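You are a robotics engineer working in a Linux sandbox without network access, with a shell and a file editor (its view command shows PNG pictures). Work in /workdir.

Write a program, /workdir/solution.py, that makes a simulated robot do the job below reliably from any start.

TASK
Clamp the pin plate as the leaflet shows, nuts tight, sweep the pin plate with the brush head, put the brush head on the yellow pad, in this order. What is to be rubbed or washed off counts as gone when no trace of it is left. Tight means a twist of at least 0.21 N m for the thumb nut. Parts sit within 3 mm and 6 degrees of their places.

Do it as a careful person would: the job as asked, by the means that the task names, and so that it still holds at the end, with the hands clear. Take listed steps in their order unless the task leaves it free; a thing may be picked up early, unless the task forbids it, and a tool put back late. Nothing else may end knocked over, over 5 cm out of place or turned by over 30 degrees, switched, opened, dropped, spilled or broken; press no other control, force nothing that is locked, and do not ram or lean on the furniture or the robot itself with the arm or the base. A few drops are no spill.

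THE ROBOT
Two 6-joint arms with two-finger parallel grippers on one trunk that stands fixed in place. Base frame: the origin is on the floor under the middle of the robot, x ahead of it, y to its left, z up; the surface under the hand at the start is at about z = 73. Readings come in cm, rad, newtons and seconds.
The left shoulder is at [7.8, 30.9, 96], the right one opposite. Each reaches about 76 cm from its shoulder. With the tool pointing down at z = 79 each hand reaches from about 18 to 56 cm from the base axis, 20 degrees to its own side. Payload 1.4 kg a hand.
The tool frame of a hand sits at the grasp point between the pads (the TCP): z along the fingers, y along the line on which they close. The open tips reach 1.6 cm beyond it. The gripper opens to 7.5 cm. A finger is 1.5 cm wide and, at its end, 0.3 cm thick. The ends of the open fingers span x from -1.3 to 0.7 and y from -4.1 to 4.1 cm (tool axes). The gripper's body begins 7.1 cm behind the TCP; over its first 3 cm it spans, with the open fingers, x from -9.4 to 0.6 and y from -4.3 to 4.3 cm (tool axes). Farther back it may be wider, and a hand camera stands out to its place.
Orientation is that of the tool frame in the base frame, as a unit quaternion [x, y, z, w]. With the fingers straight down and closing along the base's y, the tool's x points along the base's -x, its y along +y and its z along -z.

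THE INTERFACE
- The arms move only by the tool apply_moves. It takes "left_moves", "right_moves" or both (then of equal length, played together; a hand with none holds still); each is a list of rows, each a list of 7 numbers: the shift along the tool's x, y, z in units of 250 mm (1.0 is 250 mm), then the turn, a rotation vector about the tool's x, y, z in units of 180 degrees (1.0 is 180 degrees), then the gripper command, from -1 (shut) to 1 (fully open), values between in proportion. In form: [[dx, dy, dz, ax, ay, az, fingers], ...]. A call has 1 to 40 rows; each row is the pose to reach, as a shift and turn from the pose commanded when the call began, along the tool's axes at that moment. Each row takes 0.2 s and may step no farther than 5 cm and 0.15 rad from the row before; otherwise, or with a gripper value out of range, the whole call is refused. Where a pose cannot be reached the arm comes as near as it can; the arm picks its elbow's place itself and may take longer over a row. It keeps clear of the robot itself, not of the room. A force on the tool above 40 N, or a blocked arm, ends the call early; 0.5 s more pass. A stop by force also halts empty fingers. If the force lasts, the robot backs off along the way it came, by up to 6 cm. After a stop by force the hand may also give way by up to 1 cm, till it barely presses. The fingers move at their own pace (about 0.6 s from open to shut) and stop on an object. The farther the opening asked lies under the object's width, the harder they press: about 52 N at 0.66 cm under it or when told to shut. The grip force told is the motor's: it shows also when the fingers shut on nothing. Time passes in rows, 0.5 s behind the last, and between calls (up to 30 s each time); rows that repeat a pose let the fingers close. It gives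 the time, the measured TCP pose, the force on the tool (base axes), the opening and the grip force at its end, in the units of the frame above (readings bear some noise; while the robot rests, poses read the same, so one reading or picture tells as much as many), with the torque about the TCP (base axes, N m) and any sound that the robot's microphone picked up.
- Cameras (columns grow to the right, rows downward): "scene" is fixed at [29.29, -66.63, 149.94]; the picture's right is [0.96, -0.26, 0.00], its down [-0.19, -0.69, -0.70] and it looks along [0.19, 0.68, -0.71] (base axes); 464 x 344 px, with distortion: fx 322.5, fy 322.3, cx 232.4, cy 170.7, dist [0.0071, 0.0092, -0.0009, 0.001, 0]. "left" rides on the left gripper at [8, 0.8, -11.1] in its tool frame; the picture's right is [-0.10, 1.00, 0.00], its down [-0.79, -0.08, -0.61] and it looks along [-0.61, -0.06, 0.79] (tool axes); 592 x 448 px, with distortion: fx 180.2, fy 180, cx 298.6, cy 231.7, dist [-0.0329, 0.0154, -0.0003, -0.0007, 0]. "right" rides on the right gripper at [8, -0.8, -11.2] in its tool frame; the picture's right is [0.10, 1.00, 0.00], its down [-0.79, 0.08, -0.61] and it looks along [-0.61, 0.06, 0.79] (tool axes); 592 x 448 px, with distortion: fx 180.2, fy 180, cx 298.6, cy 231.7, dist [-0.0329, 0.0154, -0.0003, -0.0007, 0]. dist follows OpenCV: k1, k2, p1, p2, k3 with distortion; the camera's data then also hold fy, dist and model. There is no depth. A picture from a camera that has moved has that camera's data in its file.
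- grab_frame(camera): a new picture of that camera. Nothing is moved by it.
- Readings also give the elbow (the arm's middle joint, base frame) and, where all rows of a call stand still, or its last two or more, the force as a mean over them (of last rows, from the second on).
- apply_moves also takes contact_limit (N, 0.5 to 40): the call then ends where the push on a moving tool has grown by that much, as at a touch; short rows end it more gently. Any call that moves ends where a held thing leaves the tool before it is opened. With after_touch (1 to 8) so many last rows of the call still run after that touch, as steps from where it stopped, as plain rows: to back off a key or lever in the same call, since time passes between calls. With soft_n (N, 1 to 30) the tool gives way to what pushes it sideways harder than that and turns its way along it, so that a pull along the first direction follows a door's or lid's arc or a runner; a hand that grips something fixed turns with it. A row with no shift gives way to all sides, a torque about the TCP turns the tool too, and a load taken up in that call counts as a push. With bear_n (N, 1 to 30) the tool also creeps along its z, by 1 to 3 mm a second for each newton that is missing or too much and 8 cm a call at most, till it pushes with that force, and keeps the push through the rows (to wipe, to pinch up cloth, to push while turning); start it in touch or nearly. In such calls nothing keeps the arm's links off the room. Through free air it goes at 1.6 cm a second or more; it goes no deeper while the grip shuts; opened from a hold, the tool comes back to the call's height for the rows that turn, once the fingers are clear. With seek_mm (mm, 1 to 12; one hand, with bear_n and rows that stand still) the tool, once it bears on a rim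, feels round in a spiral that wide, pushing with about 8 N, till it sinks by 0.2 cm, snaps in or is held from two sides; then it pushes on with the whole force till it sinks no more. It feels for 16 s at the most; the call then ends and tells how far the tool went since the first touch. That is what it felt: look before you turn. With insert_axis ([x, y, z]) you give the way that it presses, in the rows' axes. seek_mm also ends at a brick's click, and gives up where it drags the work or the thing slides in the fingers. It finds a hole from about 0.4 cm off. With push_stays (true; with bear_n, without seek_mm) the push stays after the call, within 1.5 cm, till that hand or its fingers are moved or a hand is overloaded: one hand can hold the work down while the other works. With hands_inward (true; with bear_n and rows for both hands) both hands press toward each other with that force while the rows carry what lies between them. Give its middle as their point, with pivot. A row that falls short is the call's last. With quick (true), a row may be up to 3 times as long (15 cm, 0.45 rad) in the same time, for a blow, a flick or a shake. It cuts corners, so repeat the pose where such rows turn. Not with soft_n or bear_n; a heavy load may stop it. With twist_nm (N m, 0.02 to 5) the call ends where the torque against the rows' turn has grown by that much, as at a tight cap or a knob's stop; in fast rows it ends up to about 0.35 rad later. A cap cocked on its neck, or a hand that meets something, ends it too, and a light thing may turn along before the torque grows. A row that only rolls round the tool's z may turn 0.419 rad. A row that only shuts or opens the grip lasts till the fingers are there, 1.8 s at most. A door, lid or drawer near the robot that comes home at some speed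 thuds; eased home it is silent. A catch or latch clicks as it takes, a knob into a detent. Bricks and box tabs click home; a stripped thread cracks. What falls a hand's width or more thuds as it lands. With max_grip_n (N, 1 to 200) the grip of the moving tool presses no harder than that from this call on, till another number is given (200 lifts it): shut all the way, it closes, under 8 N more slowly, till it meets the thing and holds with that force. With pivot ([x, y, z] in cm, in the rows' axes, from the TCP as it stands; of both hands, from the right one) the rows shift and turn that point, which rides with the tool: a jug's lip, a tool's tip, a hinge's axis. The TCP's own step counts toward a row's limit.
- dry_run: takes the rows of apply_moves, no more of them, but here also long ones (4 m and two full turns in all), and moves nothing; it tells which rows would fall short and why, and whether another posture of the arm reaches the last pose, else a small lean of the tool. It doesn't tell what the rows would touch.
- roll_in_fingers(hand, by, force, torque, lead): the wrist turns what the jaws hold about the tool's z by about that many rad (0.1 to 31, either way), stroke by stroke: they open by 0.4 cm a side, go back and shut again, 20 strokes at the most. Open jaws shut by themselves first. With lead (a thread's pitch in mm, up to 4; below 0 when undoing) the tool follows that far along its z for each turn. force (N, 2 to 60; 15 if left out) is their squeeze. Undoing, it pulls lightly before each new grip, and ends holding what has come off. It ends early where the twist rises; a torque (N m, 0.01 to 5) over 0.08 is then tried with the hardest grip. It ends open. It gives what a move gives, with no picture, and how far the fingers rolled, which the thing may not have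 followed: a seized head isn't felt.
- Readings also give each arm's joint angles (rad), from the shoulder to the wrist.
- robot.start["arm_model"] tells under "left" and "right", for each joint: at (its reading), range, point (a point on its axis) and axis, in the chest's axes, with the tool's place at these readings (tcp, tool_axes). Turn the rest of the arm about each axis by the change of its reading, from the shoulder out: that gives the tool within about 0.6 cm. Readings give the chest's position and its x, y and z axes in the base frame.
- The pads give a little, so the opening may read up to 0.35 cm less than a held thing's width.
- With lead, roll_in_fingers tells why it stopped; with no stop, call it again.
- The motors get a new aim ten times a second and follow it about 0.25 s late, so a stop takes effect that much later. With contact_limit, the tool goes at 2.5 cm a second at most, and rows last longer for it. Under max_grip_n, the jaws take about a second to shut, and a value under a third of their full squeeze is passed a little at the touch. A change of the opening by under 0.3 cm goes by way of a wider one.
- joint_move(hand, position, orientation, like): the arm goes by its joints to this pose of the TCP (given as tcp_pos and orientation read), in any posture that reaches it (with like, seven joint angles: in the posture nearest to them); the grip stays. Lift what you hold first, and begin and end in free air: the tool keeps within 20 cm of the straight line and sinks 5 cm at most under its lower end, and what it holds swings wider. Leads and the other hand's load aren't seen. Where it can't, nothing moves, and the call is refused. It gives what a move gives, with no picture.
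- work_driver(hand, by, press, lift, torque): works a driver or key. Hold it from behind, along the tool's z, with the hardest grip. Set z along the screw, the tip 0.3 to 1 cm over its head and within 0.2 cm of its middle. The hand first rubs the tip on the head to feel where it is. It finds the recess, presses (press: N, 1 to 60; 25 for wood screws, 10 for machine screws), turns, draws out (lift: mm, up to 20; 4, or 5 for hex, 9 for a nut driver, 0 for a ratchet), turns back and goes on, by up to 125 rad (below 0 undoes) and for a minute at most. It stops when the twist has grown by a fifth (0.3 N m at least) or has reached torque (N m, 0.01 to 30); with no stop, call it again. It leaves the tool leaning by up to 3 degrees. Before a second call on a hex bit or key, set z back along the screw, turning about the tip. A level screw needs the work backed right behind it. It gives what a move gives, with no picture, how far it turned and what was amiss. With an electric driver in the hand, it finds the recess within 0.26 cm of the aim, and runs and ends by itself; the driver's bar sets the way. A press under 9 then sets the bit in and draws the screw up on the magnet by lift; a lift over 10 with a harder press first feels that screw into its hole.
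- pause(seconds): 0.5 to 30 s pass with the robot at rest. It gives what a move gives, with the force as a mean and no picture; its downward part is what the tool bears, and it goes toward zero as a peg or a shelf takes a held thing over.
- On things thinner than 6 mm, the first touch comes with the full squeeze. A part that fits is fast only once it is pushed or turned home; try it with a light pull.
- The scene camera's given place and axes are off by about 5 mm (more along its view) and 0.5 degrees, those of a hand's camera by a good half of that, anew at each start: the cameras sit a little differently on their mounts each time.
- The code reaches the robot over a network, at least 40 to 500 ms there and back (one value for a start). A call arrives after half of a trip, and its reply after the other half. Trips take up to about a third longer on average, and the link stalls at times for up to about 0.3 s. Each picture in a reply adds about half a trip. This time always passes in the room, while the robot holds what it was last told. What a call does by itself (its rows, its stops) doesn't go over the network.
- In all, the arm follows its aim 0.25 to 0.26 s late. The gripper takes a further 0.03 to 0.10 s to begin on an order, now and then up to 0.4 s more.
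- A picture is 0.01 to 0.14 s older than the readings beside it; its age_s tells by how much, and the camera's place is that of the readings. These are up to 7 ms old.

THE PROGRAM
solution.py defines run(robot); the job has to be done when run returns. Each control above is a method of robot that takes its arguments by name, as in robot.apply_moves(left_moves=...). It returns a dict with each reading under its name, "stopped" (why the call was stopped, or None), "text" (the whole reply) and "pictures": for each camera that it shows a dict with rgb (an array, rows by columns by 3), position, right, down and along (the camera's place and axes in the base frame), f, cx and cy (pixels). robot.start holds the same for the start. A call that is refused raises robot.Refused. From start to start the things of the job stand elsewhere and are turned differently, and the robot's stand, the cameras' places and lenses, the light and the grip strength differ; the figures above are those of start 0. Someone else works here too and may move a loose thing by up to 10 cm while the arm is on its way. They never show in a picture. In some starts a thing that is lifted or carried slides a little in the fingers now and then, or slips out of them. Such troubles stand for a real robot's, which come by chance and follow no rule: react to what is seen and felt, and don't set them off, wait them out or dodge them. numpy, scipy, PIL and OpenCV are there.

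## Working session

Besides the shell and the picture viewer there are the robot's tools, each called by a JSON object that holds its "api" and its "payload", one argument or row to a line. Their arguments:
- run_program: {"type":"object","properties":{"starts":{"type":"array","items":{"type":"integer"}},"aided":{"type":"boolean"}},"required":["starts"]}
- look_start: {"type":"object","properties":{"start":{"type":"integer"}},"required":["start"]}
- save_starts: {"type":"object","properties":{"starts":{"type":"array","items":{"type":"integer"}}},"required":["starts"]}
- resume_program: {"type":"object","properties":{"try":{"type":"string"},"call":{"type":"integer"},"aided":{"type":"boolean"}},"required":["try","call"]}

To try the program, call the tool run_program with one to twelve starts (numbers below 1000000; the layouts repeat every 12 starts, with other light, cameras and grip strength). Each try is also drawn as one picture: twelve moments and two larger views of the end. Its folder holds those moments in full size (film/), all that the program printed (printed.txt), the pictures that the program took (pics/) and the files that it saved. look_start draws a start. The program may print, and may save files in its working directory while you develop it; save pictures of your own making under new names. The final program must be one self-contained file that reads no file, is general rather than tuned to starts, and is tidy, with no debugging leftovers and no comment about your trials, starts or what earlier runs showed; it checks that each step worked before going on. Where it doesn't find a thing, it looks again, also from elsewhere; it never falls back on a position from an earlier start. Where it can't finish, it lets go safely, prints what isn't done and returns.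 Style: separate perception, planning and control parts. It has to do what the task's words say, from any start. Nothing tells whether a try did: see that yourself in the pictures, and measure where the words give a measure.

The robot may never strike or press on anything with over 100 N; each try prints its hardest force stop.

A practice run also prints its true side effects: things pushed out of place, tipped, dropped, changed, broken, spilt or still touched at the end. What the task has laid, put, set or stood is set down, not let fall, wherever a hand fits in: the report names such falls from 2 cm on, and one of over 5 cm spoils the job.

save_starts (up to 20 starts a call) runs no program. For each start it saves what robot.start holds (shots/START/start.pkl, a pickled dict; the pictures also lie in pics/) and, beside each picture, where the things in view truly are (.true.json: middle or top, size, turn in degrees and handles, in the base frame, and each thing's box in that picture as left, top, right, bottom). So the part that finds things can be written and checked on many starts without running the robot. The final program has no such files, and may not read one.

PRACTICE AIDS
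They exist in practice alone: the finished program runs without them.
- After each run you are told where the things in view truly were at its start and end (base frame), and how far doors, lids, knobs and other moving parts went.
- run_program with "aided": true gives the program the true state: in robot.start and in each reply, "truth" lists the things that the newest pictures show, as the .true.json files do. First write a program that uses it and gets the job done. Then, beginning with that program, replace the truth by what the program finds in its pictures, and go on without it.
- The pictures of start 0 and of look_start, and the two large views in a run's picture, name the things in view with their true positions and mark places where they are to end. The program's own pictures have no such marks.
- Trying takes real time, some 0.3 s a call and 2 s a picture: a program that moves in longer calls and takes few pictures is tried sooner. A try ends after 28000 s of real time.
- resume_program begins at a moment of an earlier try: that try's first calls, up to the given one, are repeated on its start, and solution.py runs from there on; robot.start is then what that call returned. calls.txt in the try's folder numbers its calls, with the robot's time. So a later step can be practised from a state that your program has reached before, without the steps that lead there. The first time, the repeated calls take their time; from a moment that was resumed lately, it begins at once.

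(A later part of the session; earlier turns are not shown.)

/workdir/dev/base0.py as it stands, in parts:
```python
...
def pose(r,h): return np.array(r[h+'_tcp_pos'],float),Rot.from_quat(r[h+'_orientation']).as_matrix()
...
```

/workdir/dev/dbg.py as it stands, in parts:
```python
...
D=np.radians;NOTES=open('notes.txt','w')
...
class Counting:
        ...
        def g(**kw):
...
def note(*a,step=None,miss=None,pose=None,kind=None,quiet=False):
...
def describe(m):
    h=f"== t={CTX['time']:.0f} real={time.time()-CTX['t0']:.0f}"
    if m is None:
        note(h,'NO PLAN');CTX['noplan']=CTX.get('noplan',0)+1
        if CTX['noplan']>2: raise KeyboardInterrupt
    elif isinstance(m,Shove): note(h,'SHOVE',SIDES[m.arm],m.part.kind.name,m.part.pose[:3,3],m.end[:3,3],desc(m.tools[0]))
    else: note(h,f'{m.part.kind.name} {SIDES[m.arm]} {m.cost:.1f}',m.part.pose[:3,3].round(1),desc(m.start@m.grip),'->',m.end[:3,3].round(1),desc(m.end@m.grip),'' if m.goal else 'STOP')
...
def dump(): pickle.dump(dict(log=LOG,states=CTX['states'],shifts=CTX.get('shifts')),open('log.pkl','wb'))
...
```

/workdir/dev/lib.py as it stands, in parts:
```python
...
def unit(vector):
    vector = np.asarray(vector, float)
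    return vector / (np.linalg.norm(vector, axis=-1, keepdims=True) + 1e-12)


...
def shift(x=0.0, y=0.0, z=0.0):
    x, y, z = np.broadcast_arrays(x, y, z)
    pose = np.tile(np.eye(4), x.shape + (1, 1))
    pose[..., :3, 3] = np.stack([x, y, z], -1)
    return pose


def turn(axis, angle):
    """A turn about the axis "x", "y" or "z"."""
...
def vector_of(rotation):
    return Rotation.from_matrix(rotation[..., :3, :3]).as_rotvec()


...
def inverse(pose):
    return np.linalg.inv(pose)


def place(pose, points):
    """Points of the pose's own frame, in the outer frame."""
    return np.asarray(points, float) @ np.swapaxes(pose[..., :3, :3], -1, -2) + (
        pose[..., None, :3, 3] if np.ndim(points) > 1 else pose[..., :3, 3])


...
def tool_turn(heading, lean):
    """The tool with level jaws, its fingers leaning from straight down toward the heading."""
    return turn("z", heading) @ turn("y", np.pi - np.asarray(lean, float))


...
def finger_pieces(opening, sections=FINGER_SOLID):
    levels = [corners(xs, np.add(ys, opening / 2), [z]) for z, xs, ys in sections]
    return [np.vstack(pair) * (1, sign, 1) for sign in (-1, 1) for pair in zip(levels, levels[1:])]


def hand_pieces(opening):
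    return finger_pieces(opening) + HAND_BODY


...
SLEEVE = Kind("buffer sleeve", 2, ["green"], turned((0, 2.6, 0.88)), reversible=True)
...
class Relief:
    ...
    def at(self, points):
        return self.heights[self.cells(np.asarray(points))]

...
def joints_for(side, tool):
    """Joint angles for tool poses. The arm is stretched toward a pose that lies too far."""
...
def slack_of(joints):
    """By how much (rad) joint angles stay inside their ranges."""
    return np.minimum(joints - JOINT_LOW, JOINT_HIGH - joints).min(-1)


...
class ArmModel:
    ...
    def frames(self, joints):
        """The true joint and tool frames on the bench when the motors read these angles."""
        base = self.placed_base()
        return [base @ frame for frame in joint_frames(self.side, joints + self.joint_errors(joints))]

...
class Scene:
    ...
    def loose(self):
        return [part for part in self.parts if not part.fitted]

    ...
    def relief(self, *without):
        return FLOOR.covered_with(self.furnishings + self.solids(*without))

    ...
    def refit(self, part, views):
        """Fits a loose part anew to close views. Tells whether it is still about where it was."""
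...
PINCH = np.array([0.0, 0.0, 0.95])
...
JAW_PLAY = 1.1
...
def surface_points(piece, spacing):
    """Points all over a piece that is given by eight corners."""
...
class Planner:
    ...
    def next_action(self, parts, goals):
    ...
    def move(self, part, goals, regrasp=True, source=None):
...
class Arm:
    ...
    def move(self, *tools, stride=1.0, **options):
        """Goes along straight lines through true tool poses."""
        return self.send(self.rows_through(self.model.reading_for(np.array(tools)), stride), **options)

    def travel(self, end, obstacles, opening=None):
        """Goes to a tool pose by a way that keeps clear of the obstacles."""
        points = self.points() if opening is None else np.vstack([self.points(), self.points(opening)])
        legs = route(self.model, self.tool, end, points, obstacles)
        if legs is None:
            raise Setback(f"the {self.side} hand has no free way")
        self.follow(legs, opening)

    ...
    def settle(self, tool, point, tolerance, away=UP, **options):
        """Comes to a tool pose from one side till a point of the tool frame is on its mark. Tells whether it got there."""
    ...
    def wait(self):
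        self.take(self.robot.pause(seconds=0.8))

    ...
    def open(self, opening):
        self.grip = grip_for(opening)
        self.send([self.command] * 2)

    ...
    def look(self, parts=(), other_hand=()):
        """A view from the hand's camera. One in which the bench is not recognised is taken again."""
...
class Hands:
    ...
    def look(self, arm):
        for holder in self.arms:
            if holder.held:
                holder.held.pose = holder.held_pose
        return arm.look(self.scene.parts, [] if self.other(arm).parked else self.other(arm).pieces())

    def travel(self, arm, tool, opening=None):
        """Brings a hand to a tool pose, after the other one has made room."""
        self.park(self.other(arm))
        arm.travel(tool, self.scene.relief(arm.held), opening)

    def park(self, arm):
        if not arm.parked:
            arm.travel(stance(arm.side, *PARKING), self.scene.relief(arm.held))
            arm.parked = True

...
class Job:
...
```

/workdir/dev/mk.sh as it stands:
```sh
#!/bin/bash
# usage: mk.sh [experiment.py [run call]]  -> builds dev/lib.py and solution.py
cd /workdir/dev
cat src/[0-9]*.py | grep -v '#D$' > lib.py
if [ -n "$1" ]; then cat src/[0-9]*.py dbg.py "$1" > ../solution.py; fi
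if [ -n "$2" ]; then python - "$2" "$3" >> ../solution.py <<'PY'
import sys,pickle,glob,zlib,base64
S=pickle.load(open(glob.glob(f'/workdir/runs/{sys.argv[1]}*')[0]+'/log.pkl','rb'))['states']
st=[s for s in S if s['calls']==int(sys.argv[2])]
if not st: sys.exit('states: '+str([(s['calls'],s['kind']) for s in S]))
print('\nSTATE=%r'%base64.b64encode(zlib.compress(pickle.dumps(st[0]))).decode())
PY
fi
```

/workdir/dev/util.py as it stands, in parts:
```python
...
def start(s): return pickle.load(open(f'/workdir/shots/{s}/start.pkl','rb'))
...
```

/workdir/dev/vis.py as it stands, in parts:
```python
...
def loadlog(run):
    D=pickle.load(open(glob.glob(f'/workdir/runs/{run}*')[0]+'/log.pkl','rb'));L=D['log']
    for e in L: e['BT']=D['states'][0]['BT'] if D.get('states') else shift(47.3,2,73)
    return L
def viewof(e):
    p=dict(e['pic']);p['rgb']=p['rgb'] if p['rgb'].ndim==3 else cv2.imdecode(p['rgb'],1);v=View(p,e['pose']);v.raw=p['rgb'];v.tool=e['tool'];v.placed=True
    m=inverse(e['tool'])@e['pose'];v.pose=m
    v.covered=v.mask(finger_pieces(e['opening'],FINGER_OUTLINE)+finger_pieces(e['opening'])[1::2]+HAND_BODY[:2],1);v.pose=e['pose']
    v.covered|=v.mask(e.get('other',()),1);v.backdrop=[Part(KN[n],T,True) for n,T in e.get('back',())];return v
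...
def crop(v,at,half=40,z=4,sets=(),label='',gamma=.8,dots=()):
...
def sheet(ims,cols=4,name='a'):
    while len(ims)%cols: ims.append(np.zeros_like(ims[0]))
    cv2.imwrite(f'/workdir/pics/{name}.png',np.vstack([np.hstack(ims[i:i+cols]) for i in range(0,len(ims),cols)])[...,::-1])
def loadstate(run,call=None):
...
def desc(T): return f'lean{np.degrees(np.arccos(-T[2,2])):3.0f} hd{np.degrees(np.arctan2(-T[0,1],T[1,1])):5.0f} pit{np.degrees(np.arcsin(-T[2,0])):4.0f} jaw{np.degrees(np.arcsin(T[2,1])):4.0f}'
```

```bash
cd /workdir/dev; awk '$1>=587' /workdir/runs/029_start61/notes.txt | grep -v settle | cut -c1-190 | head -70; cat src/46_detect.py
```

```text
 587 p127 refit strap clamp merit 0.90 mm [-0.1 -0.4  0. ] deg [-0.   0.   0.2] at [ 18.2 -26.4   0.6] tilt 0 | err mm [-0.3  1.9  0.1] true tilt 0
 587 p127 at grasp mm [-31.9 -18.8  -0.3] deg [  1.1   0.3 179.5]
 588 p127 corrected mm [-63.8 -19.3   9.9] deg [ -2.6  -1.2 134.4]
 601 p130 !sought ['strap clamp'] [ 18.2 -26.4   0.6] {}
 601 p130 found strap clamp 1.26 True at [ 17.9 -26.6   0.6] tilt 0 | err mm [0.4 0.4 0. ] true tilt 0
 601 p130 SETBACK the fingers do not get around the strap clamp
 601 p130 == t=1012 real=1684 strap clamp right 8.3 [ 17.9 -26.6   0.6] lean 40 hd   24 pit  40 jaw   0 -> [ 0.  10.8  7.4] lean 40 hd   90 pit  40 jaw   0 
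 605 p131 refit strap clamp merit 1.15 mm [0.3 2.1 0.1] deg [-0.   0.1 -0.5] at [ 18.  -26.3   0.6] tilt 0 | err mm [0.7 2.5 0.1] true tilt 0
 609 p132 refit strap clamp merit 0.91 mm [ 0.4 -0.1  0.1] deg [-0.   0.1 -0.3] at [ 18.  -26.4   0.6] tilt 0 | err mm [1.2 2.4 0.2] true tilt 0
 609 p132 at grasp mm [-34.  -14.8   0.6] deg [  -0.3   -0.4 -179.6]
 610 p132 !short 21.1 [' row 10 (row 10: joint 4 at its end (1 is at the shoulder); short by 0.3 cm and 0.087 rad)']
 610 p132 corrected mm [-106.2  -20.7    0. ] deg [  -0.4    0.5 -106.7]
 623 p135 !sought ['strap clamp'] [ 18.  -26.4   0.6] {'strap clamp': 1}
 623 p135 SETBACK the fingers do not get around the strap clamp
 666 p149 found brush head 0.77 at [19.5  0.3  1.8] tilt 90
 666 p149 found strap clamp 0.61 at [ 23.  -56.6   1.2] tilt 90
 666 p149 !surveyed {}
 666 p149 == t=1104 real=1846 NO PLAN
 666 p149 SETBACK no strap clamp was found that a hand can take
 711 p163 found brush head 0.77 at [19.5  0.3  1.8] tilt 90
 711 p163 found strap clamp 1.31 at [ 17.4 -26.    0.9] tilt 6 | err mm [0.2 0.7 2.8] true tilt 0
 711 p163 !surveyed {}
 711 p163 == t=1177 real=1957 strap clamp right 4.8 [ 17.4 -26.    0.9] lean 34 hd    0 pit  34 jaw  -1 -> [ 0.  10.8  7.4] lean 40 hd   90 pit  40 jaw   0 
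 716 p164 refit strap clamp merit 1.24 mm [ 2.2 -0.8 -1.2] deg [ 1.  -0.8 -0.7] at [ 17.6 -26.1   0.8] tilt 5 | err mm [ 2.4 -0.1  1.6] true tilt 0
 720 p165 refit strap clamp merit 1.12 mm [-2.6  0.4  1.8] deg [-0.2  0.8  0.6] at [ 17.4 -26.1   0.9] tilt 6 | err mm [-0.1  0.3  3.3] true tilt 0
 720 p165 at grasp mm [-33.1  -0.3   3. ] deg [ 18.3  -0.5 178.6]
 721 p165 !short 19.2 [': row 12 (row 12: joint 4 at its end (1 is at the shoulder); short by 0.6 cm and 0.14 rad)']
 721 p165 corrected mm [-124.    -7.6    6.6] deg [ 8.7 -0.5 93.4]
 734 p168 !sought ['strap clamp'] [ 17.4 -26.1   0.9] {'strap clamp': 1}
 734 p168 SETBACK the fingers do not get around the strap clamp
 781 p182 found brush head 0.77 at [19.5  0.3  1.8] tilt 90
 781 p182 !surveyed {}
 781 p182 == t=1282 real=2178 strap clamp right 9.3 [ 17.4 -26.6   0.6] lean 40 hd    4 pit  40 jaw   0 -> [ 0.  10.8  7.4] lean 40 hd   90 pit  40 jaw   0 
 787 p183 refit strap clamp merit 1.16 mm [2.4 1.3 2.1] deg [1.2 5.5 0.1] at [ 17.6 -26.5   0.8] tilt 6 | err mm [1.2 0.3 2.2] true tilt 0
 787 p183 SETBACK the strap clamp lies otherwise than it seemed
 787 p183 == t=1300 real=2205 strap clamp right 5.1 [ 17.6 -26.5   0.8] lean 35 hd    4 pit  34 jaw   2 -> [ 0.  10.8  7.4] lean 40 hd   90 pit  40 jaw   0 
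 790 p184 refit strap clamp merit 0.88 mm [-0.  -1.1 -2.2] deg [-1.2 -5.6 -0.1] at [ 17.6 -26.6   0.6] tilt 0 | err mm [ 1.1 -0.8  0. ] true tilt 0
 790 p184 SETBACK the strap clamp lies otherwise than it seemed
 790 p184 == t=1304 real=2213 strap clamp right 9.3 [ 17.6 -26.6   0.6] lean 40 hd    4 pit  40 jaw   0 -> [ 0.  10.8  7.4] lean 40 hd   90 pit  40 jaw   0 
 793 p185 refit strap clamp merit 1.11 mm [0.7 2.4 1.8] deg [1.6 5.4 0.5] at [ 17.7 -26.3   0.8] tilt 6 | err mm [1.8 1.6 1.8] true tilt 0
 793 p185 SETBACK the strap clamp lies otherwise than it seemed
 793 p185 == t=1308 real=2221 strap clamp right 5.1 [ 17.7 -26.3   0.8] lean 35 hd    4 pit  35 jaw   2 -> [ 0.  10.8  7.4] lean 40 hd   90 pit  40 jaw   0 
 796 p186 refit strap clamp merit 1.18 mm [ 0.5 -1.6 -0.6] deg [-0.3 -0.4 -0.7] at [ 17.7 -26.5   0.7] tilt 5 | err mm [ 2.3 -0.   1.2] true tilt 0
 800 p187 refit strap clamp merit 1.05 mm [-2.  -0.2  1.4] deg [-1.1  0.6  0.3] at [ 17.5 -26.5   0.9] tilt 6 | err mm [ 0.2 -0.3  2.6] true tilt 0
 800 p187 at grasp mm [-34.6  -1.9   1.9] deg [ -17.     2.8 -178.8]
 801 p187 corrected mm [-58.3  -3.5   7.8] deg [ 10.8  -3.6 148.1]
 815 p190 !sought ['strap clamp'] [ 17.5 -26.5   0.9] {'strap clamp': 1}
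 815 p190 SETBACK the fingers do not get around the strap clamp
 859 p204 found brush head 0.77 at [19.5  0.3  1.8] tilt 90
 859 p204 found strap clamp 0.67 at [ 17.2 -56.5   1.7] tilt 37
 859 p204 !surveyed {}
 859 p204 == t=1393 real=2411 NO PLAN
 859 p204 SETBACK no strap clamp was found that a hand can take
 907 p218 found brush head 0.77 at [19.5  0.3  1.8] tilt 90
 907 p218 found strap clamp 0.62 at [ 18.2 -59.3   1.2] tilt 90
 907 p218 !surveyed {}
 907 p218 == t=1466 real=2572 NO PLAN
 907 p218 !CRASH Traceback (most recent call last):
  File "solution.py", line 2766, in run
    try: plain_run(robot);note('== END t=%.0f real=%.0f'%(CTX['time'],time.time()-CTX['t0']))
         ~~~~~~~~~^^^^^^^
  File "solution.py", line 2684, in run
    while steps and job.persist(steps[0][1]):
                    ~~~~~~~~~~~^^^^^^^^^^^^^
  File "solution.py", line 2607, in persist
    if attempt():
       ~~~~~~~^^
  File "solution.py", line 2649, in fit
    move = self.fetch([goal for goal in goals if not goal.part])
  File "solution.py", line 2634, in fetch
# --------------------------------------------------------------------------------------
# Perception: finding the parts.
# --------------------------------------------------------------------------------------

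def resting_turns(kind):
    """The ways in which a part can lie on a level surface."""
    turns = [np.eye(4), turn("y" if kind.round else "x", np.pi / 2)]
    if kind in (BUTTON, STOP, NUT):
        turns.append(turn("y", np.pi))
    return np.array(turns)


def seated(kind, hole):
    """The pose of a peg whose stem is in a hole."""
    return shift(*hole, FLOOR.at(hole) - STEM + kind.half[2])


def doubt(across, height, tilt, heading):
    """The covariance of a pose from its standard deviations in bench axes."""
    return np.diag(np.square([across, across, height, tilt, tilt, heading]))


class Search:
    """Looks for parts in a set of views. Parts that are known hide what lies behind them."""

    def __init__(self, views, support, clutter=None, known=(), leniency=0.0):
        self.views, self.support, self.clutter, self.leniency = views, support, clutter or support, leniency
        self.hidden = [view.covered.copy() for view in views]
        self.random = np.random.default_rng(0)
        for part in known:
            self.explain(part)

    def explain(self, part):
        self.clutter = self.clutter.covered_with(part.solid)
        for view, hidden in zip(self.views, self.hidden):
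            hidden |= view.mask(part.solid, 1)

    def votes(self, points, tint):
        """The views' mean evidence that points lie inside something of a tint."""
        total, weight = np.zeros(points.shape[:-1]), np.full(points.shape[:-1], 0.15)
        for view, hidden in zip(self.views, self.hidden):
            pixels, distance = view.project(points), length(points - view.eye)
            layers = np.dstack([view.colours.evidence(tint), view.colours.depth, hidden])
            evidence, depth, covered = np.moveaxis(view.sample(layers, pixels), -1, 0)
            seen = ((pixels > 0) & (pixels < view.size - 1)).all(-1) & (covered < 0.5) & (distance < depth + 0.5)
            share = seen * np.minimum(1, (28 / distance) ** 2)
            total, weight = total + share * evidence, weight + share
        return total / weight

    def spots(self, kind, allowed, count):
        """The places where most speaks for the part's tint."""
        places = Relief.PLACES[::3, ::3]
        use = allowed[::3, ::3]
        levels = np.arange(0.3, min(2 * kind.radius, 3.5), 0.7)
        points = np.c_[places[use], self.support.at(places[use])] + levels[:, None, None] * UP
        score = np.zeros(use.shape, np.float32)
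        score[use] = np.maximum(self.votes(points, kind.tints[-1]) - 0.1, 0).sum(0) / len(levels)
        score = cv2.GaussianBlur(score, (0, 0), 1.2 * kind.half[1]) - 0.7 * cv2.GaussianBlur(score, (0, 0), 3 * kind.radius)
        spots = []
        while len(spots) < count and score.max() > 0.02:
            spots.append(places[np.unravel_index(score.argmax(), score.shape)])
            score[length(places - spots[-1]) < kind.radius] = 0
        return spots

    def uneven(self, spot, radius):
        """Whether there is anything near a spot that a part could lean on."""
        around = np.linspace(0.6, 1, 5)[:, None, None] * ring(radius, 0)[:, :2]
        return np.ptp(self.clutter.at(spot + around)) > 0.3

    def rough_poses(self, kind, spot):
        """Unlike poses near a spot that fill the most votes, each with whether the part lies level."""
        cell, reach = max(0.2, kind.radius / 18), kind.radius + max(1.0, 0.7 * kind.radius)
        low = np.r_[spot - reach, self.support.at(spot) - 0.8]
        shape = np.ceil(np.array([2 * reach, 2 * reach, min(2 * kind.radius + 1.6, 11)]) / cell).astype(int)
        grid = low + cell * np.moveaxis(np.indices(shape), 0, -1)
        volumes = {tint: self.votes(grid, tint) for tint in kind.filling}

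        def rated(poses):
            poses[..., 2, 3] -= self.support.gap(poses, kind.rim)
            score = 0
            for tint, points in kind.filling.items():
                index = np.clip(np.rint((place(poses, points) - low) / cell).astype(int), 0, shape - 1)
                score = score + volumes[tint][tuple(np.moveaxis(index, -1, 0))].mean(-1)
            return score / len(volumes)

        def climbed(poses, freedom):
            for scale in np.geomspace(1, 0.08, 18):
                steps = self.random.normal(size=(len(poses), 9, 5)) * scale * 0.35
                steps[:, 0] = 0
                trials = np.repeat(poses[:, None], 9, 1)
                trials[..., :2, 3] += steps[..., :2] * kind.radius
                turns = Rotation.from_rotvec((steps[..., 2:] * freedom).reshape(-1, 3)).as_matrix()
                trials[..., :3, :3] = turns.reshape(-1, 9, 3, 3) @ trials[..., :3, :3]
                scores = rated(trials)
                poses = trials[np.arange(len(poses)), scores.argmax(1)]
            return poses, scores.max(1)

        def best_unlike(poses, scores, count):
            kept = []
            for k in np.argsort(-scores):
                if len(kept) < count and scores[k] > 0 and not any(alike(kind, poses[k], other) for other in kept):
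                    kept.append(poses[k])
            return kept

        guesses = [(seated(kind, hole), True) for hole in SOCKETS.get(kind, ()) if length(spot - hole) < 1.5]
        seeds = []
        for rest in resting_turns(kind):
            upright = kind.round and abs(rest[2, 2]) > 0.5
            poses, scores = climbed(shift(*spot) @ turn("z", np.arange(4 if upright else 12) * np.pi / 6) @ rest, (0, 0, 1))
            guesses += [(pose, True) for pose in best_unlike(poses, scores, 1 if upright else 2)]
            seeds += list(poses)
        if kind is WASHER and length(spot - WASHER_STANDS).min() < 1.6:
            guesses.append((shift(*min(WASHER_STANDS, key=lambda stand: length(spot - stand)), STAND_TOP + kind.half[2]), True))
        if guesses and self.uneven(spot, kind.radius + 1):
            if not kind.round:
                seeds += list(guesses[0][0] @ turn("x", np.arange(24) * np.pi / 12))
            guesses += [(pose, False) for pose in best_unlike(*climbed(np.array(seeds), (1, 1, 1)), 2 if kind.round else 3)]
        return guesses

    def sights(self, kind, pose, count=6):
        """The nearest views that show most of a part, each with the mask of what hides it."""
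        points = place(pose, kind.rim)
        sights = [(view, hidden) for view, hidden in zip(self.views, self.hidden) if view.shows(points, hidden).mean() > 0.45]
        return sorted(sights, key=lambda sight: length(sight[0].eye - pose[:3, 3]))[:count]

    def refined(self, kind, pose, level):
        """The pose fitted to the part's outline, first by its tint and then by the picture's edges."""
        sights = self.sights(kind, pose)
        across = 0.12 * max(2.5, kind.radius)
        spread = doubt(across, 0.01, 0.002, 0.3) if level else doubt(across, across / 3, 0.12, 0.3)
        pose = fit_outline(kind, pose, spread, sights, (5, 3), by_tint=True)
        gap = self.support.gap(pose, kind.rim)
        if level and abs(gap) < 1:
            pose = shift(z=-gap) @ pose
        return fit_outline(kind, pose, spread, sights, (2.5, 1.5, 1))

    def rating(self, kind, pose):
        """How well the part's tints fill its outline and end there: 1 at best, 0 or less if it is not there."""
        total, weight = 0.0, 0.2
        for view, hidden in self.sights(kind, pose, 8):
            solid = kind.solid(pose)
            whole = view.mask(solid, 0)
            left, top, width, height = cv2.boundingRect(whole)
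            window = np.s_[max(top - 6, 0):top + height + 6, max(left - 6, 0):left + width + 6]
            filled = np.full(whole[window].shape, -1.0)
            for piece, tint in zip(solid, kind.tints):
                filled = np.where(view.mask([piece], 0)[window], np.maximum(filled, view.colours.evidence(tint)[window]), filled)
            free = (hidden[window] == 0) & (view.colours.depth[window] > length(view.eye - pose[:3, 3]) - kind.radius)
            distance = cv2.distanceTransform(1 - whole[window], cv2.DIST_L2, 3)
            within, around = free & (distance == 0), free & (distance > 1.5) & (distance < 5)
            if within.any() and around.any():
                spill = np.maximum(view.colours.evidence(kind.tints[-1])[window][around], 0).mean()
                share = min(1, (28 / length(view.eye - pose[:3, 3])) ** 2) * within.sum() / whole.sum()
                inward = np.minimum(cv2.distanceTransform(whole[window], cv2.DIST_L2, 3), 2.5) - 0.7
                total, weight = total + share * (np.average(filled[within], weights=inward[within]) - spill), weight + share
        return total / weight

    def propped(self, kind, pose):
        """Whether something could hold up the raised side of a tilted part."""
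        points = place(pose, kind.rim)
        props = self.clutter.at(points[:, None] + ring(0.35, 0, 8)).max(1)
        lowest = np.average(points, 0, np.exp((points[:, 2].min() - points[:, 2]) / 0.03))
        raised = (points - pose[:3, 3]) @ unit((pose[:3, 3] - lowest) * (1, 1, 0)) > 0
        return (raised & (props > points[:, 2] - 0.2) & (props > self.support.at(lowest) + 0.2)).any()

    def best_of(self, kind, guesses):
        """The best merit and pose that guesses lead to. A level pose is preferred."""
        def judged(pose, level):
            pose = self.refined(kind, pose, level)
            if kind is WASHER and not level and length(pose[:2, 3] - WASHER_STANDS).min() < 0.6:
                pose, level = self.refined(kind, shift(*pose[:2, 3], STAND_TOP + kind.half[2]), True), True
            merit = self.rating(kind, pose) + outline_agreement(kind, pose, self.sights(kind, pose))
            if not level and self.support.gap(pose, kind.rim) < -0.25:
                merit -= 0.5
            return merit - (0 if level else 0.12 if self.propped(kind, pose) else 0.4), pose

        best = max([judged(*guess) for guess in guesses], key=first, default=(-1, None))
        if best[0] > 0.2 and self.uneven(best[1][:2, 3], kind.radius + 0.5):
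            return max(best, judged(best[1], False), key=first)
        return best

    def right_way_round(self, kind, pose):
        """The pose with a two-faced part's z up, and with a strap's x toward its end hole."""
        if (kind.reversible or kind is PLATE) and pose[2, 2] < 0:
            pose = pose @ turn("x", np.pi)
        if kind is STRAP:
            holes = np.vstack([ring(0.2, kind.half[2], 6) + (*hole, 0) for hole in (STRAP_STUD_HOLE, STRAP_HEEL_HOLE)])
            return min(pose, pose @ turn("z", np.pi), key=lambda way: self.votes(place(way, holes), "blue").sum())
        return pose

    def accepts(self, kind, merit, pose):
        return merit > 0.6 - self.leniency and self.rating(kind, pose) > 0.15 - self.leniency

    def find(self, kind, count, region, handicap):
        """Finds up to so many parts of a kind in a region. A pose's handicap counts against it among its rivals."""
        allowed = region & (Relief(self.clutter.heights - self.support.heights).widened(0.5).heights < 0.1)
        finds, sure = [], []
        for tried, spot in enumerate(self.spots(kind, allowed, count + 10)):
            if tried > count + 1 and len(sure) >= count:
                break
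            merit, pose = self.best_of(kind, self.rough_poses(kind, spot))
            if self.accepts(kind, merit, pose) and allowed[Relief.cells(pose[:3, 3])]:
                finds.append((merit - handicap(kind, pose), merit, pose))
                if finds[-1][0] > 1 and all(length(pose[:3, 3] - other[:3, 3]) > kind.width for other in sure):
                    sure.append(pose)
        parts = []
        for rank, merit, pose in sorted(finds, key=first, reverse=True):
            if len(parts) < count and np.isfinite(rank) and self.accepts(kind, merit, pose):
                parts.append(Part(kind, self.right_way_round(kind, pose)))
                self.explain(parts[-1])
                parts[-1].merit = merit  #D
        return parts


def alike(kind, pose, other):
    """Whether two poses of a part look much the same."""
    cosines = (pose[:3, :3] * other[:3, :3]).sum(0)
    upright = abs(cosines[2]) if kind.reversible or kind is PLATE else cosines[2]
    return length(pose[:3, 3] - other[:3, 3]) < 0.3 * kind.radius and upright > 0.9 and (kind.round or abs(cosines[0]) > 0.9)


def find_furnishings(views):
    """The leaflet and the tray as convex pieces, from the grey places of the table."""
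    places = Relief.PLACES[::3, ::3]
    grey = Search(views, FLOOR).votes(np.dstack([places, FLOOR.at(places)]), "grey").astype(np.float32)
    offsets = np.moveaxis(np.indices((101, 141)), 0, -1) * 3 * Relief.CELL - np.array([50, 70]) * 3 * Relief.CELL
    best = (-np.inf, None)
    for yaw in np.radians(np.arange(-30, 31)):
        back, along = np.moveaxis(offsets @ turn("z", yaw)[:2, :2], -1, 0)
        footprint = (back > 0) & (back < 5) & (np.abs(along) < LEAFLET_WIDTH / 2)
        border = (back > -3) & (back < 5) & (np.abs(along) < LEAFLET_WIDTH / 2 + 3)
        score = cv2.filter2D(grey, -1, (2.0 * footprint - border).astype(np.float32)) * (places[..., 0] > 14)
        if score.max() > best[0]:
            best = (score.max(), shift(*places[np.unravel_index(score.argmax(), score.shape)]) @ turn("z", yaw))
    side = (-LEAFLET_WIDTH / 2 - 0.5, LEAFLET_WIDTH / 2 + 0.5)
    leaflet = place(best[1], np.vstack([corners((-0.3, 18), side, [0]), corners((12.5, 18), side, [27])]))
    beside = (grey > 0.5) & (places[..., 1] < -MAT.half[1]) & (np.abs(places[..., 0]) < 20)
    tray = places[cv2.morphologyEx(beside.astype(np.uint8), cv2.MORPH_OPEN, np.ones((12, 12), np.uint8)) > 0]
    if not len(tray):
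        return [leaflet]
    return [leaflet, corners(*zip(tray.min(0) - 0.3, tray.max(0) + 0.3), (0, TRAY_TOP))]
```

```bash
cd /workdir/dev; cat > t3.py <<'E'
from vis import *
L=loadlog('029_start61');sc,M,steps=loadstate('029_start61',287)
print([ (f.min(0),f.max(0)) for f in sc.furnishings])
ims=[]
for p in (59,60,61,62,63,109):
    v=viewof(L[p]);ims.append(crop(v,(9,-43.4,.9),half=50,z=4,label=str(p),sets=[sc.furnishings[1:]],dots=[(x,-42.02,.8) for x in range(4,14)]))
sheet(ims,3)
T=L[60]['tool'];print(desc(T),place(T,PINCH));P=place(T,np.vstack(finger_pieces(L[60]['opening'])[::2]));print(P[P[:,2].argsort()])
E
python t3.py
```

```text
[(array([ 20.95, -20.63,   0.  ]), array([40.  , 22.69, 27.  ])), (array([-18.05, -69.55,   0.  ]), array([ 15.93, -45.33,   3.  ]))]
lean 30 hd   93 pit -30 jaw  -0 [  9.14 -43.47   2.13]
[[  7.39 -43.33   1.23]
 [  7.71 -43.31   1.23]
 [ 10.54 -43.14   1.25]
 [ 10.86 -43.12   1.25]
 [  7.46 -44.5    1.9 ]
 [  7.78 -44.48   1.9 ]
 [ 10.6  -44.32   1.92]
 [ 10.92 -44.3    1.92]
 [  6.82 -41.02   2.2 ]
 [  7.57 -40.98   2.21]
 [ 10.39 -40.81   2.22]
 [ 11.14 -40.77   2.23]
 [  6.96 -43.54   3.63]
 [  7.71 -43.5    3.64]
 [ 10.54 -43.33   3.66]
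 [ 11.28 -43.29   3.66]]
```

View /workdir/pics/a.png

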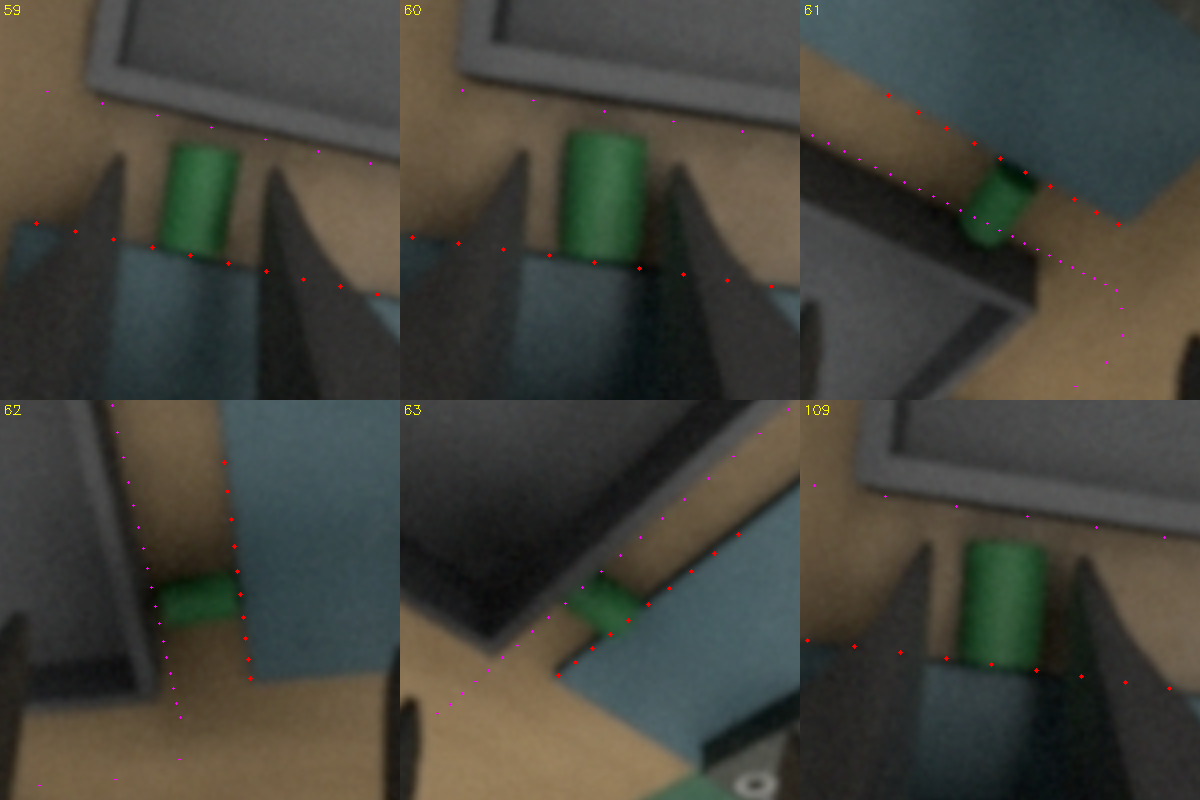

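```bash
cd /workdir/dev; cat > t3.py <<'E'
from vis import *
L=loadlog('029_start61');sc,M,steps=loadstate('029_start61',287)
part=[p for p in sc.loose() if p.kind is SLEEVE][0];ob=sc.relief(part)
print([(p.kind.name,p.pose[:3,3].round(1)) for p in sc.loose()])
for p in (60,65,71,90,109):
    T=L[p]['tool'];print(p,desc(T),place(T,PINCH),joints_for('right',L[p]['reading']))
    for k,pc in enumerate(hand_pieces(L[p]['opening'])):
        P=place(T,surface_points(pc,.3));g=P[:,2]-ob.at(P);i=g.argmin()
        if g[i]<2 and p==60: print('   ',k,round(g[i],2),P[i],place(inverse(T),P[i]))
    F=M[1].frames(joints_for('right',L[p]['reading']));print('   ',[f[:3,3].round(1) for f in F[2:5]])
E
python t3.py; ls /workdir/runs/029_start61/film /workdir/runs/029_start61/pics | head -30; grep -n "^29[4-9]" /workdir/runs/029_start61/calls.txt | cut -c1-300
```

```text
[('brush head', array([19.5,  0.3,  1.8])), ('pin plate', array([  9.2, -26.8,   1.7])), ('strap clamp', array([ -4.2, -22.4,   1.4])), ('strap clamp', array([ 19.5, -27.4,   0.6])), ('buffer sleeve', array([  9.1, -43.9,   0.9])), ('thumb nut', array([ -9.9, -38.2,   1.6])), ('thumb nut', array([ -9.9, -32. ,   1.6])), ('thick washer', array([ -9.9, -26.5,   1.9])), ('thick washer', array([ -9.9, -21. ,   1.9]))]
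60 lean 30 hd   93 pit -30 jaw  -0 [  9.14 -43.47   2.13] [ 0.02  1.24  0.95  0.97  0.52 -1.63]
    0 0.99 [ 10.46 -41.85   1.79] [-1.51 -1.42  0.49]
    1 1.1 [ 10.03 -34.74   3.76] [-6.73 -1.42 -4.74]
    2 0.97 [  7.08 -42.05   1.77] [-1.51  1.97  0.49]
    3 1.11 [  6.55 -34.67   3.81] [-6.94  2.06 -4.93]
    4 1.79 [  6.64 -31.45   4.48] [-9.4   1.76 -7.1 ]
    [array([-15.2, -31.6,  32.1]), array([  8.1, -31.1,  22.6]), array([  8.3, -31.1,  15.2])]
65 lean 30 hd   94 pit -30 jaw  -0 [  9.12 -43.74   2.01] [ 0.01  1.23  0.97  0.94  0.52 -1.65]
    [array([-15.3, -31.7,  32.4]), array([  7.9, -31.4,  22.6]), array([  8.2, -31.4,  15.2])]
71 lean 30 hd   93 pit -30 jaw  -0 [  9.04 -43.58   2.01] [ 0.02  1.25  0.94  0.97  0.52 -1.63]
    [array([-15.2, -31.6,  32. ]), array([  8.2, -31.1,  22.6]), array([  8.4, -31.2,  15.2])]
90 lean 30 hd   94 pit -30 jaw   0 [  9.18 -43.67   1.99] [ 0.01  1.24  0.95  0.96  0.52 -1.65]
    [array([-15.3, -31.7,  32.2]), array([  8.1, -31.3,  22.6]), array([  8.3, -31.3,  15.2])]
109 lean 30 hd   93 pit -30 jaw   0 [  9.02 -43.71   2.  ] [ 0.01  1.25  0.93  0.98  0.52 -1.63]
    [array([-15.2, -31.7,  32. ]), array([  8.2, -31.3,  22.6]), array([  8.4, -31.3,  15.2])]
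/workdir/runs/029_start61/film:
00_0s.png
01_45s.png
02_109s.png
03_164s.png
04_234s.png
05_344s.png
06_478s.png
07_664s.png
08_917s.png
09_1074s.png
10_1256s.png
11_1466s.png

/workdir/runs/029_start61/pics:
000_left.json
000_left.png
000_right.json
000_right.png
000_scene.json
000_scene.png
004_right.json
004_right.png
005_right.json
005_right.png
007_right.json
007_right.png
008_right.json
008_right.png
009_right.json
294:294 481.8 s apply_moves
295:295 483.8 s apply_moves
296:296 483.9 s grab_frame
297:297 484.2 s grab_frame
298:298 486.2 s apply_moves
299:299 487.1 s apply_moves
```

```bash
cd /workdir/dev; python - <<'E'
import cv2,numpy as np
a=cv2.imread('/workdir/runs/029_start61/film/06_478s.png');print(a.shape)
b=cv2.imread('/workdir/runs/029_start61/pics/297_right.png');print(b.shape)
b=cv2.resize((255*(b/255.)**.6).astype('u1'),None,fx=a.shape[0]/b.shape[0],fy=a.shape[0]/b.shape[0])
cv2.imwrite('/workdir/pics/a.png',cv2.resize(np.hstack([a,b]),None,fx=1.3,fy=1.3))
E
```

```text
(400, 640, 3)
(448, 592, 3)
```

View /workdir/pics/a.png

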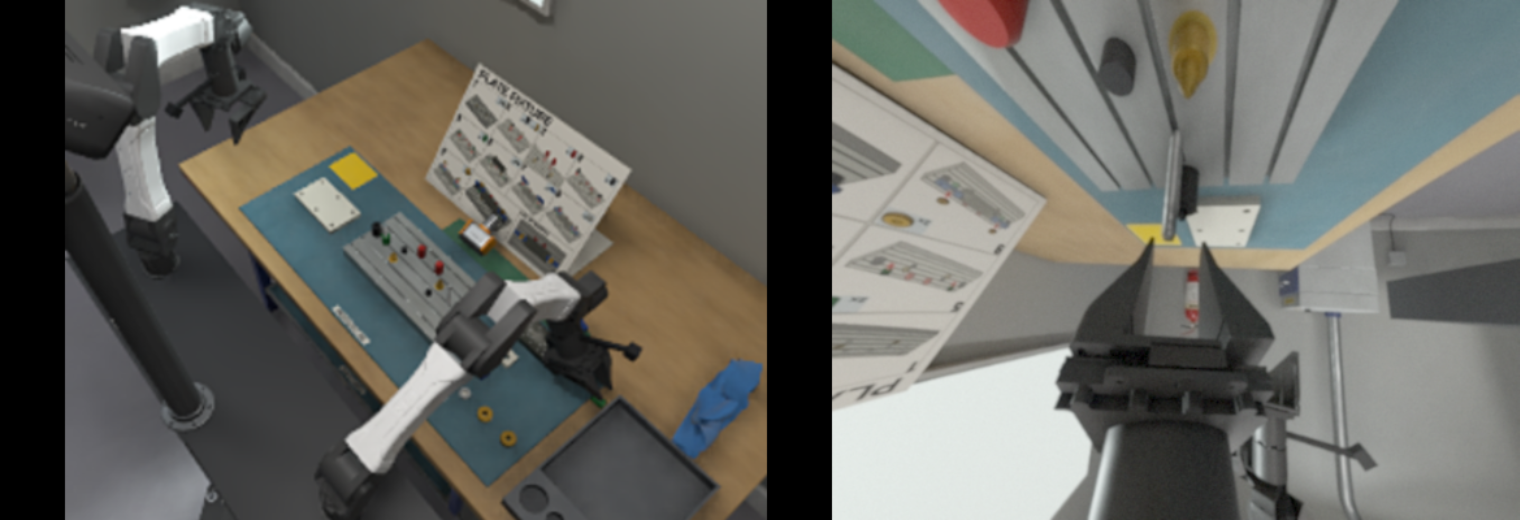

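```bash
cd /workdir/dev; cat > e1.py <<'E'
import re
def run(robot):
    try:
        job=Job(robot);H=job.hands;arm=H.arms[1];R=arm.robot
        goals=[g for g in job.leaflet[4] if not g.part];parts=[p for p in job.scene.loose() if p.kind is SLEEVE]
        m=job.planner.next_action(parts,goals);describe(m)
        part=m.part;grip=inverse(part.pose)@m.start@m.grip
        H.travel(arm,shift(z=3)@part.pose@grip,m.width+JAW_PLAY);job.scene.refit(part,[H.look(arm)]);tool=part.pose@grip
        arm.settle(shift(z=1.5)@tool,PINCH,.2)
        for z in np.arange(1.3,-1.2,-.25):
            arm.move(shift(z=z)@tool);arm.wait();r=arm.reply
            note('z %.2f'%z,place(arm.tool,PINCH),np.array(r['right_force']),np.array(r['right_moment']))
        H.look(arm);R.grab_frame(camera='scene')
        arm.move(shift(z=4)@tool)
        H.park(arm)
        rng=np.random.default_rng(0);out=[]
        for arm,sg in zip(H.arms,(1,-1)):
            n=0
            while n<90:
                lean=D(rng.uniform(0,63));hd=D(rng.uniform(-70,70));roll=D(rng.choice([0,0,rng.uniform(-110,110)]))
                T0=shift(rng.uniform(40,50),sg*rng.uniform(-12,25),rng.uniform(75,95))@tool_turn(hd,lean)@turn('z',roll)
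                d=unit([-1,rng.uniform(-.7,.7),0]);P=shift(*(np.arange(30)[:,None]*d).T)@T0
                ok=slack_of(joints_for(arm.side,P))>.03
                k=np.argmin(np.r_[ok,False])
                if k<8: continue
                P=P[:k];S=inverse(arm.command)@P;n+=1
                rows=np.c_[S[:,:3,3]/25,vector_of(S)/np.pi,np.ones(k)]
                try: t=R.dry_run(**{arm.side+'_moves':rows.tolist()})['text']
                except R.Refused as e: t='REFUSED '+str(e)
                out.append((arm.side,P,t))
        pickle.dump(out,open('body.pkl','wb'))
        print(out[0][2][:600]);print([t for _,_,t in out if 'body' in t][0][:900])
    except Exception: print(traceback.format_exc())
    finally: dump()
E
./mk.sh e1.py 029_start61 287
```

```text
(no output)
```

{"api": "resume_program", "payload": {
  "try": "029_start61",
  "call": 287,
  "aided": true
}}

```text
start 61: the program ran to its end; ended at 515 s after 212 calls; force stops 0; side effects: none; picture: runs/030_start61/film.png
truly, at the start (base frame, cm): locating pin middle [55.9, 36.9, 75.6], turned -157.0 degrees; locating pin middle [59.8, 28.4, 75.6], turned -164.0 degrees; rest button middle [51.2, 38.4, 75.0], turned -34.0 degrees; rest button middle [50.0, 34.6, 75.0], turned 38.0 degrees; stop pin middle [41.2, 47.6, 73.9], turned 2.0 degrees; stop pin middle [59.6, 24.1, 75.7], turned 114.0 degrees; pin plate middle [56.5, -24.8, 74.7], turned -90.0 degrees; heel post middle [64.8, -13.2, 75.5], turned 8.0 degrees; buffer sleeve middle [64.7, -5.2, 74.3], turned -165.0 degrees; strap clamp middle [43.1, -20.4, 74.4], turned 90.0 degrees; thick washer middle [37.4, -19.0, 74.8], turned -90.0 degrees; heel post middle [49.0, -24.0, 76.4], turned -90.0 degrees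; buffer sleeve middle [56.3, -41.5, 73.8], turned -177.0 degrees; strap clamp middle [66.7, -25.4, 73.6], turned 75.0 degrees; thick washer middle [37.4, -24.5, 74.8], turned -90.0 degrees; thumb nut middle [37.4, -30.0, 74.6], turned -90.0 degrees
truly, at the end (base frame, cm): locating pin middle [45.8, 7.8, 77.4], turned -148.0 degrees; locating pin middle [48.8, -3.8, 77.4], turned 166.0 degrees; rest button middle [48.8, 7.8, 76.8], turned -81.0 degrees; rest button middle [45.8, -3.8, 76.8], turned 99.0 degrees; stop pin middle [51.2, -0.8, 77.5], turned -154.0 degrees; stop pin middle [51.2, 4.8, 77.5], turned 93.0 degrees; pin plate middle [56.5, -24.8, 74.7], turned -90.0 degrees; heel post middle [47.3, 15.4, 78.1], turned 62.0 degrees; buffer sleeve middle [47.4, 12.2, 78.1], turned -166.0 degrees; strap clamp middle [43.1, -20.4, 74.4], turned 90.0 degrees; thick washer middle [37.4, -19.0, 74.8], turned -90.0 degrees; heel post middle [47.3, -11.4, 78.1], turned 0.0 degrees; buffer sleeve middle [56.3, -41.5, 73.8], turned -177.0 degrees; strap clamp middle [66.7, -25.4, 73.6], turned 75.0 degrees; thick washer middle [37.4, -24.5, 74.8], turned -90.0 degrees; thumb nut middle [37.4, -30.0, 74.6], turned -90.0 degrees
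every row is in reach
left hand would fall short: row 17, 18, 19, 20, 21, 22, 23, 24, 25, 26, 27 (row 17: the arm would meet the robot's body; short by 0.9 cm and 0.0 rad; no clear posture reaches the last pose from here)
```

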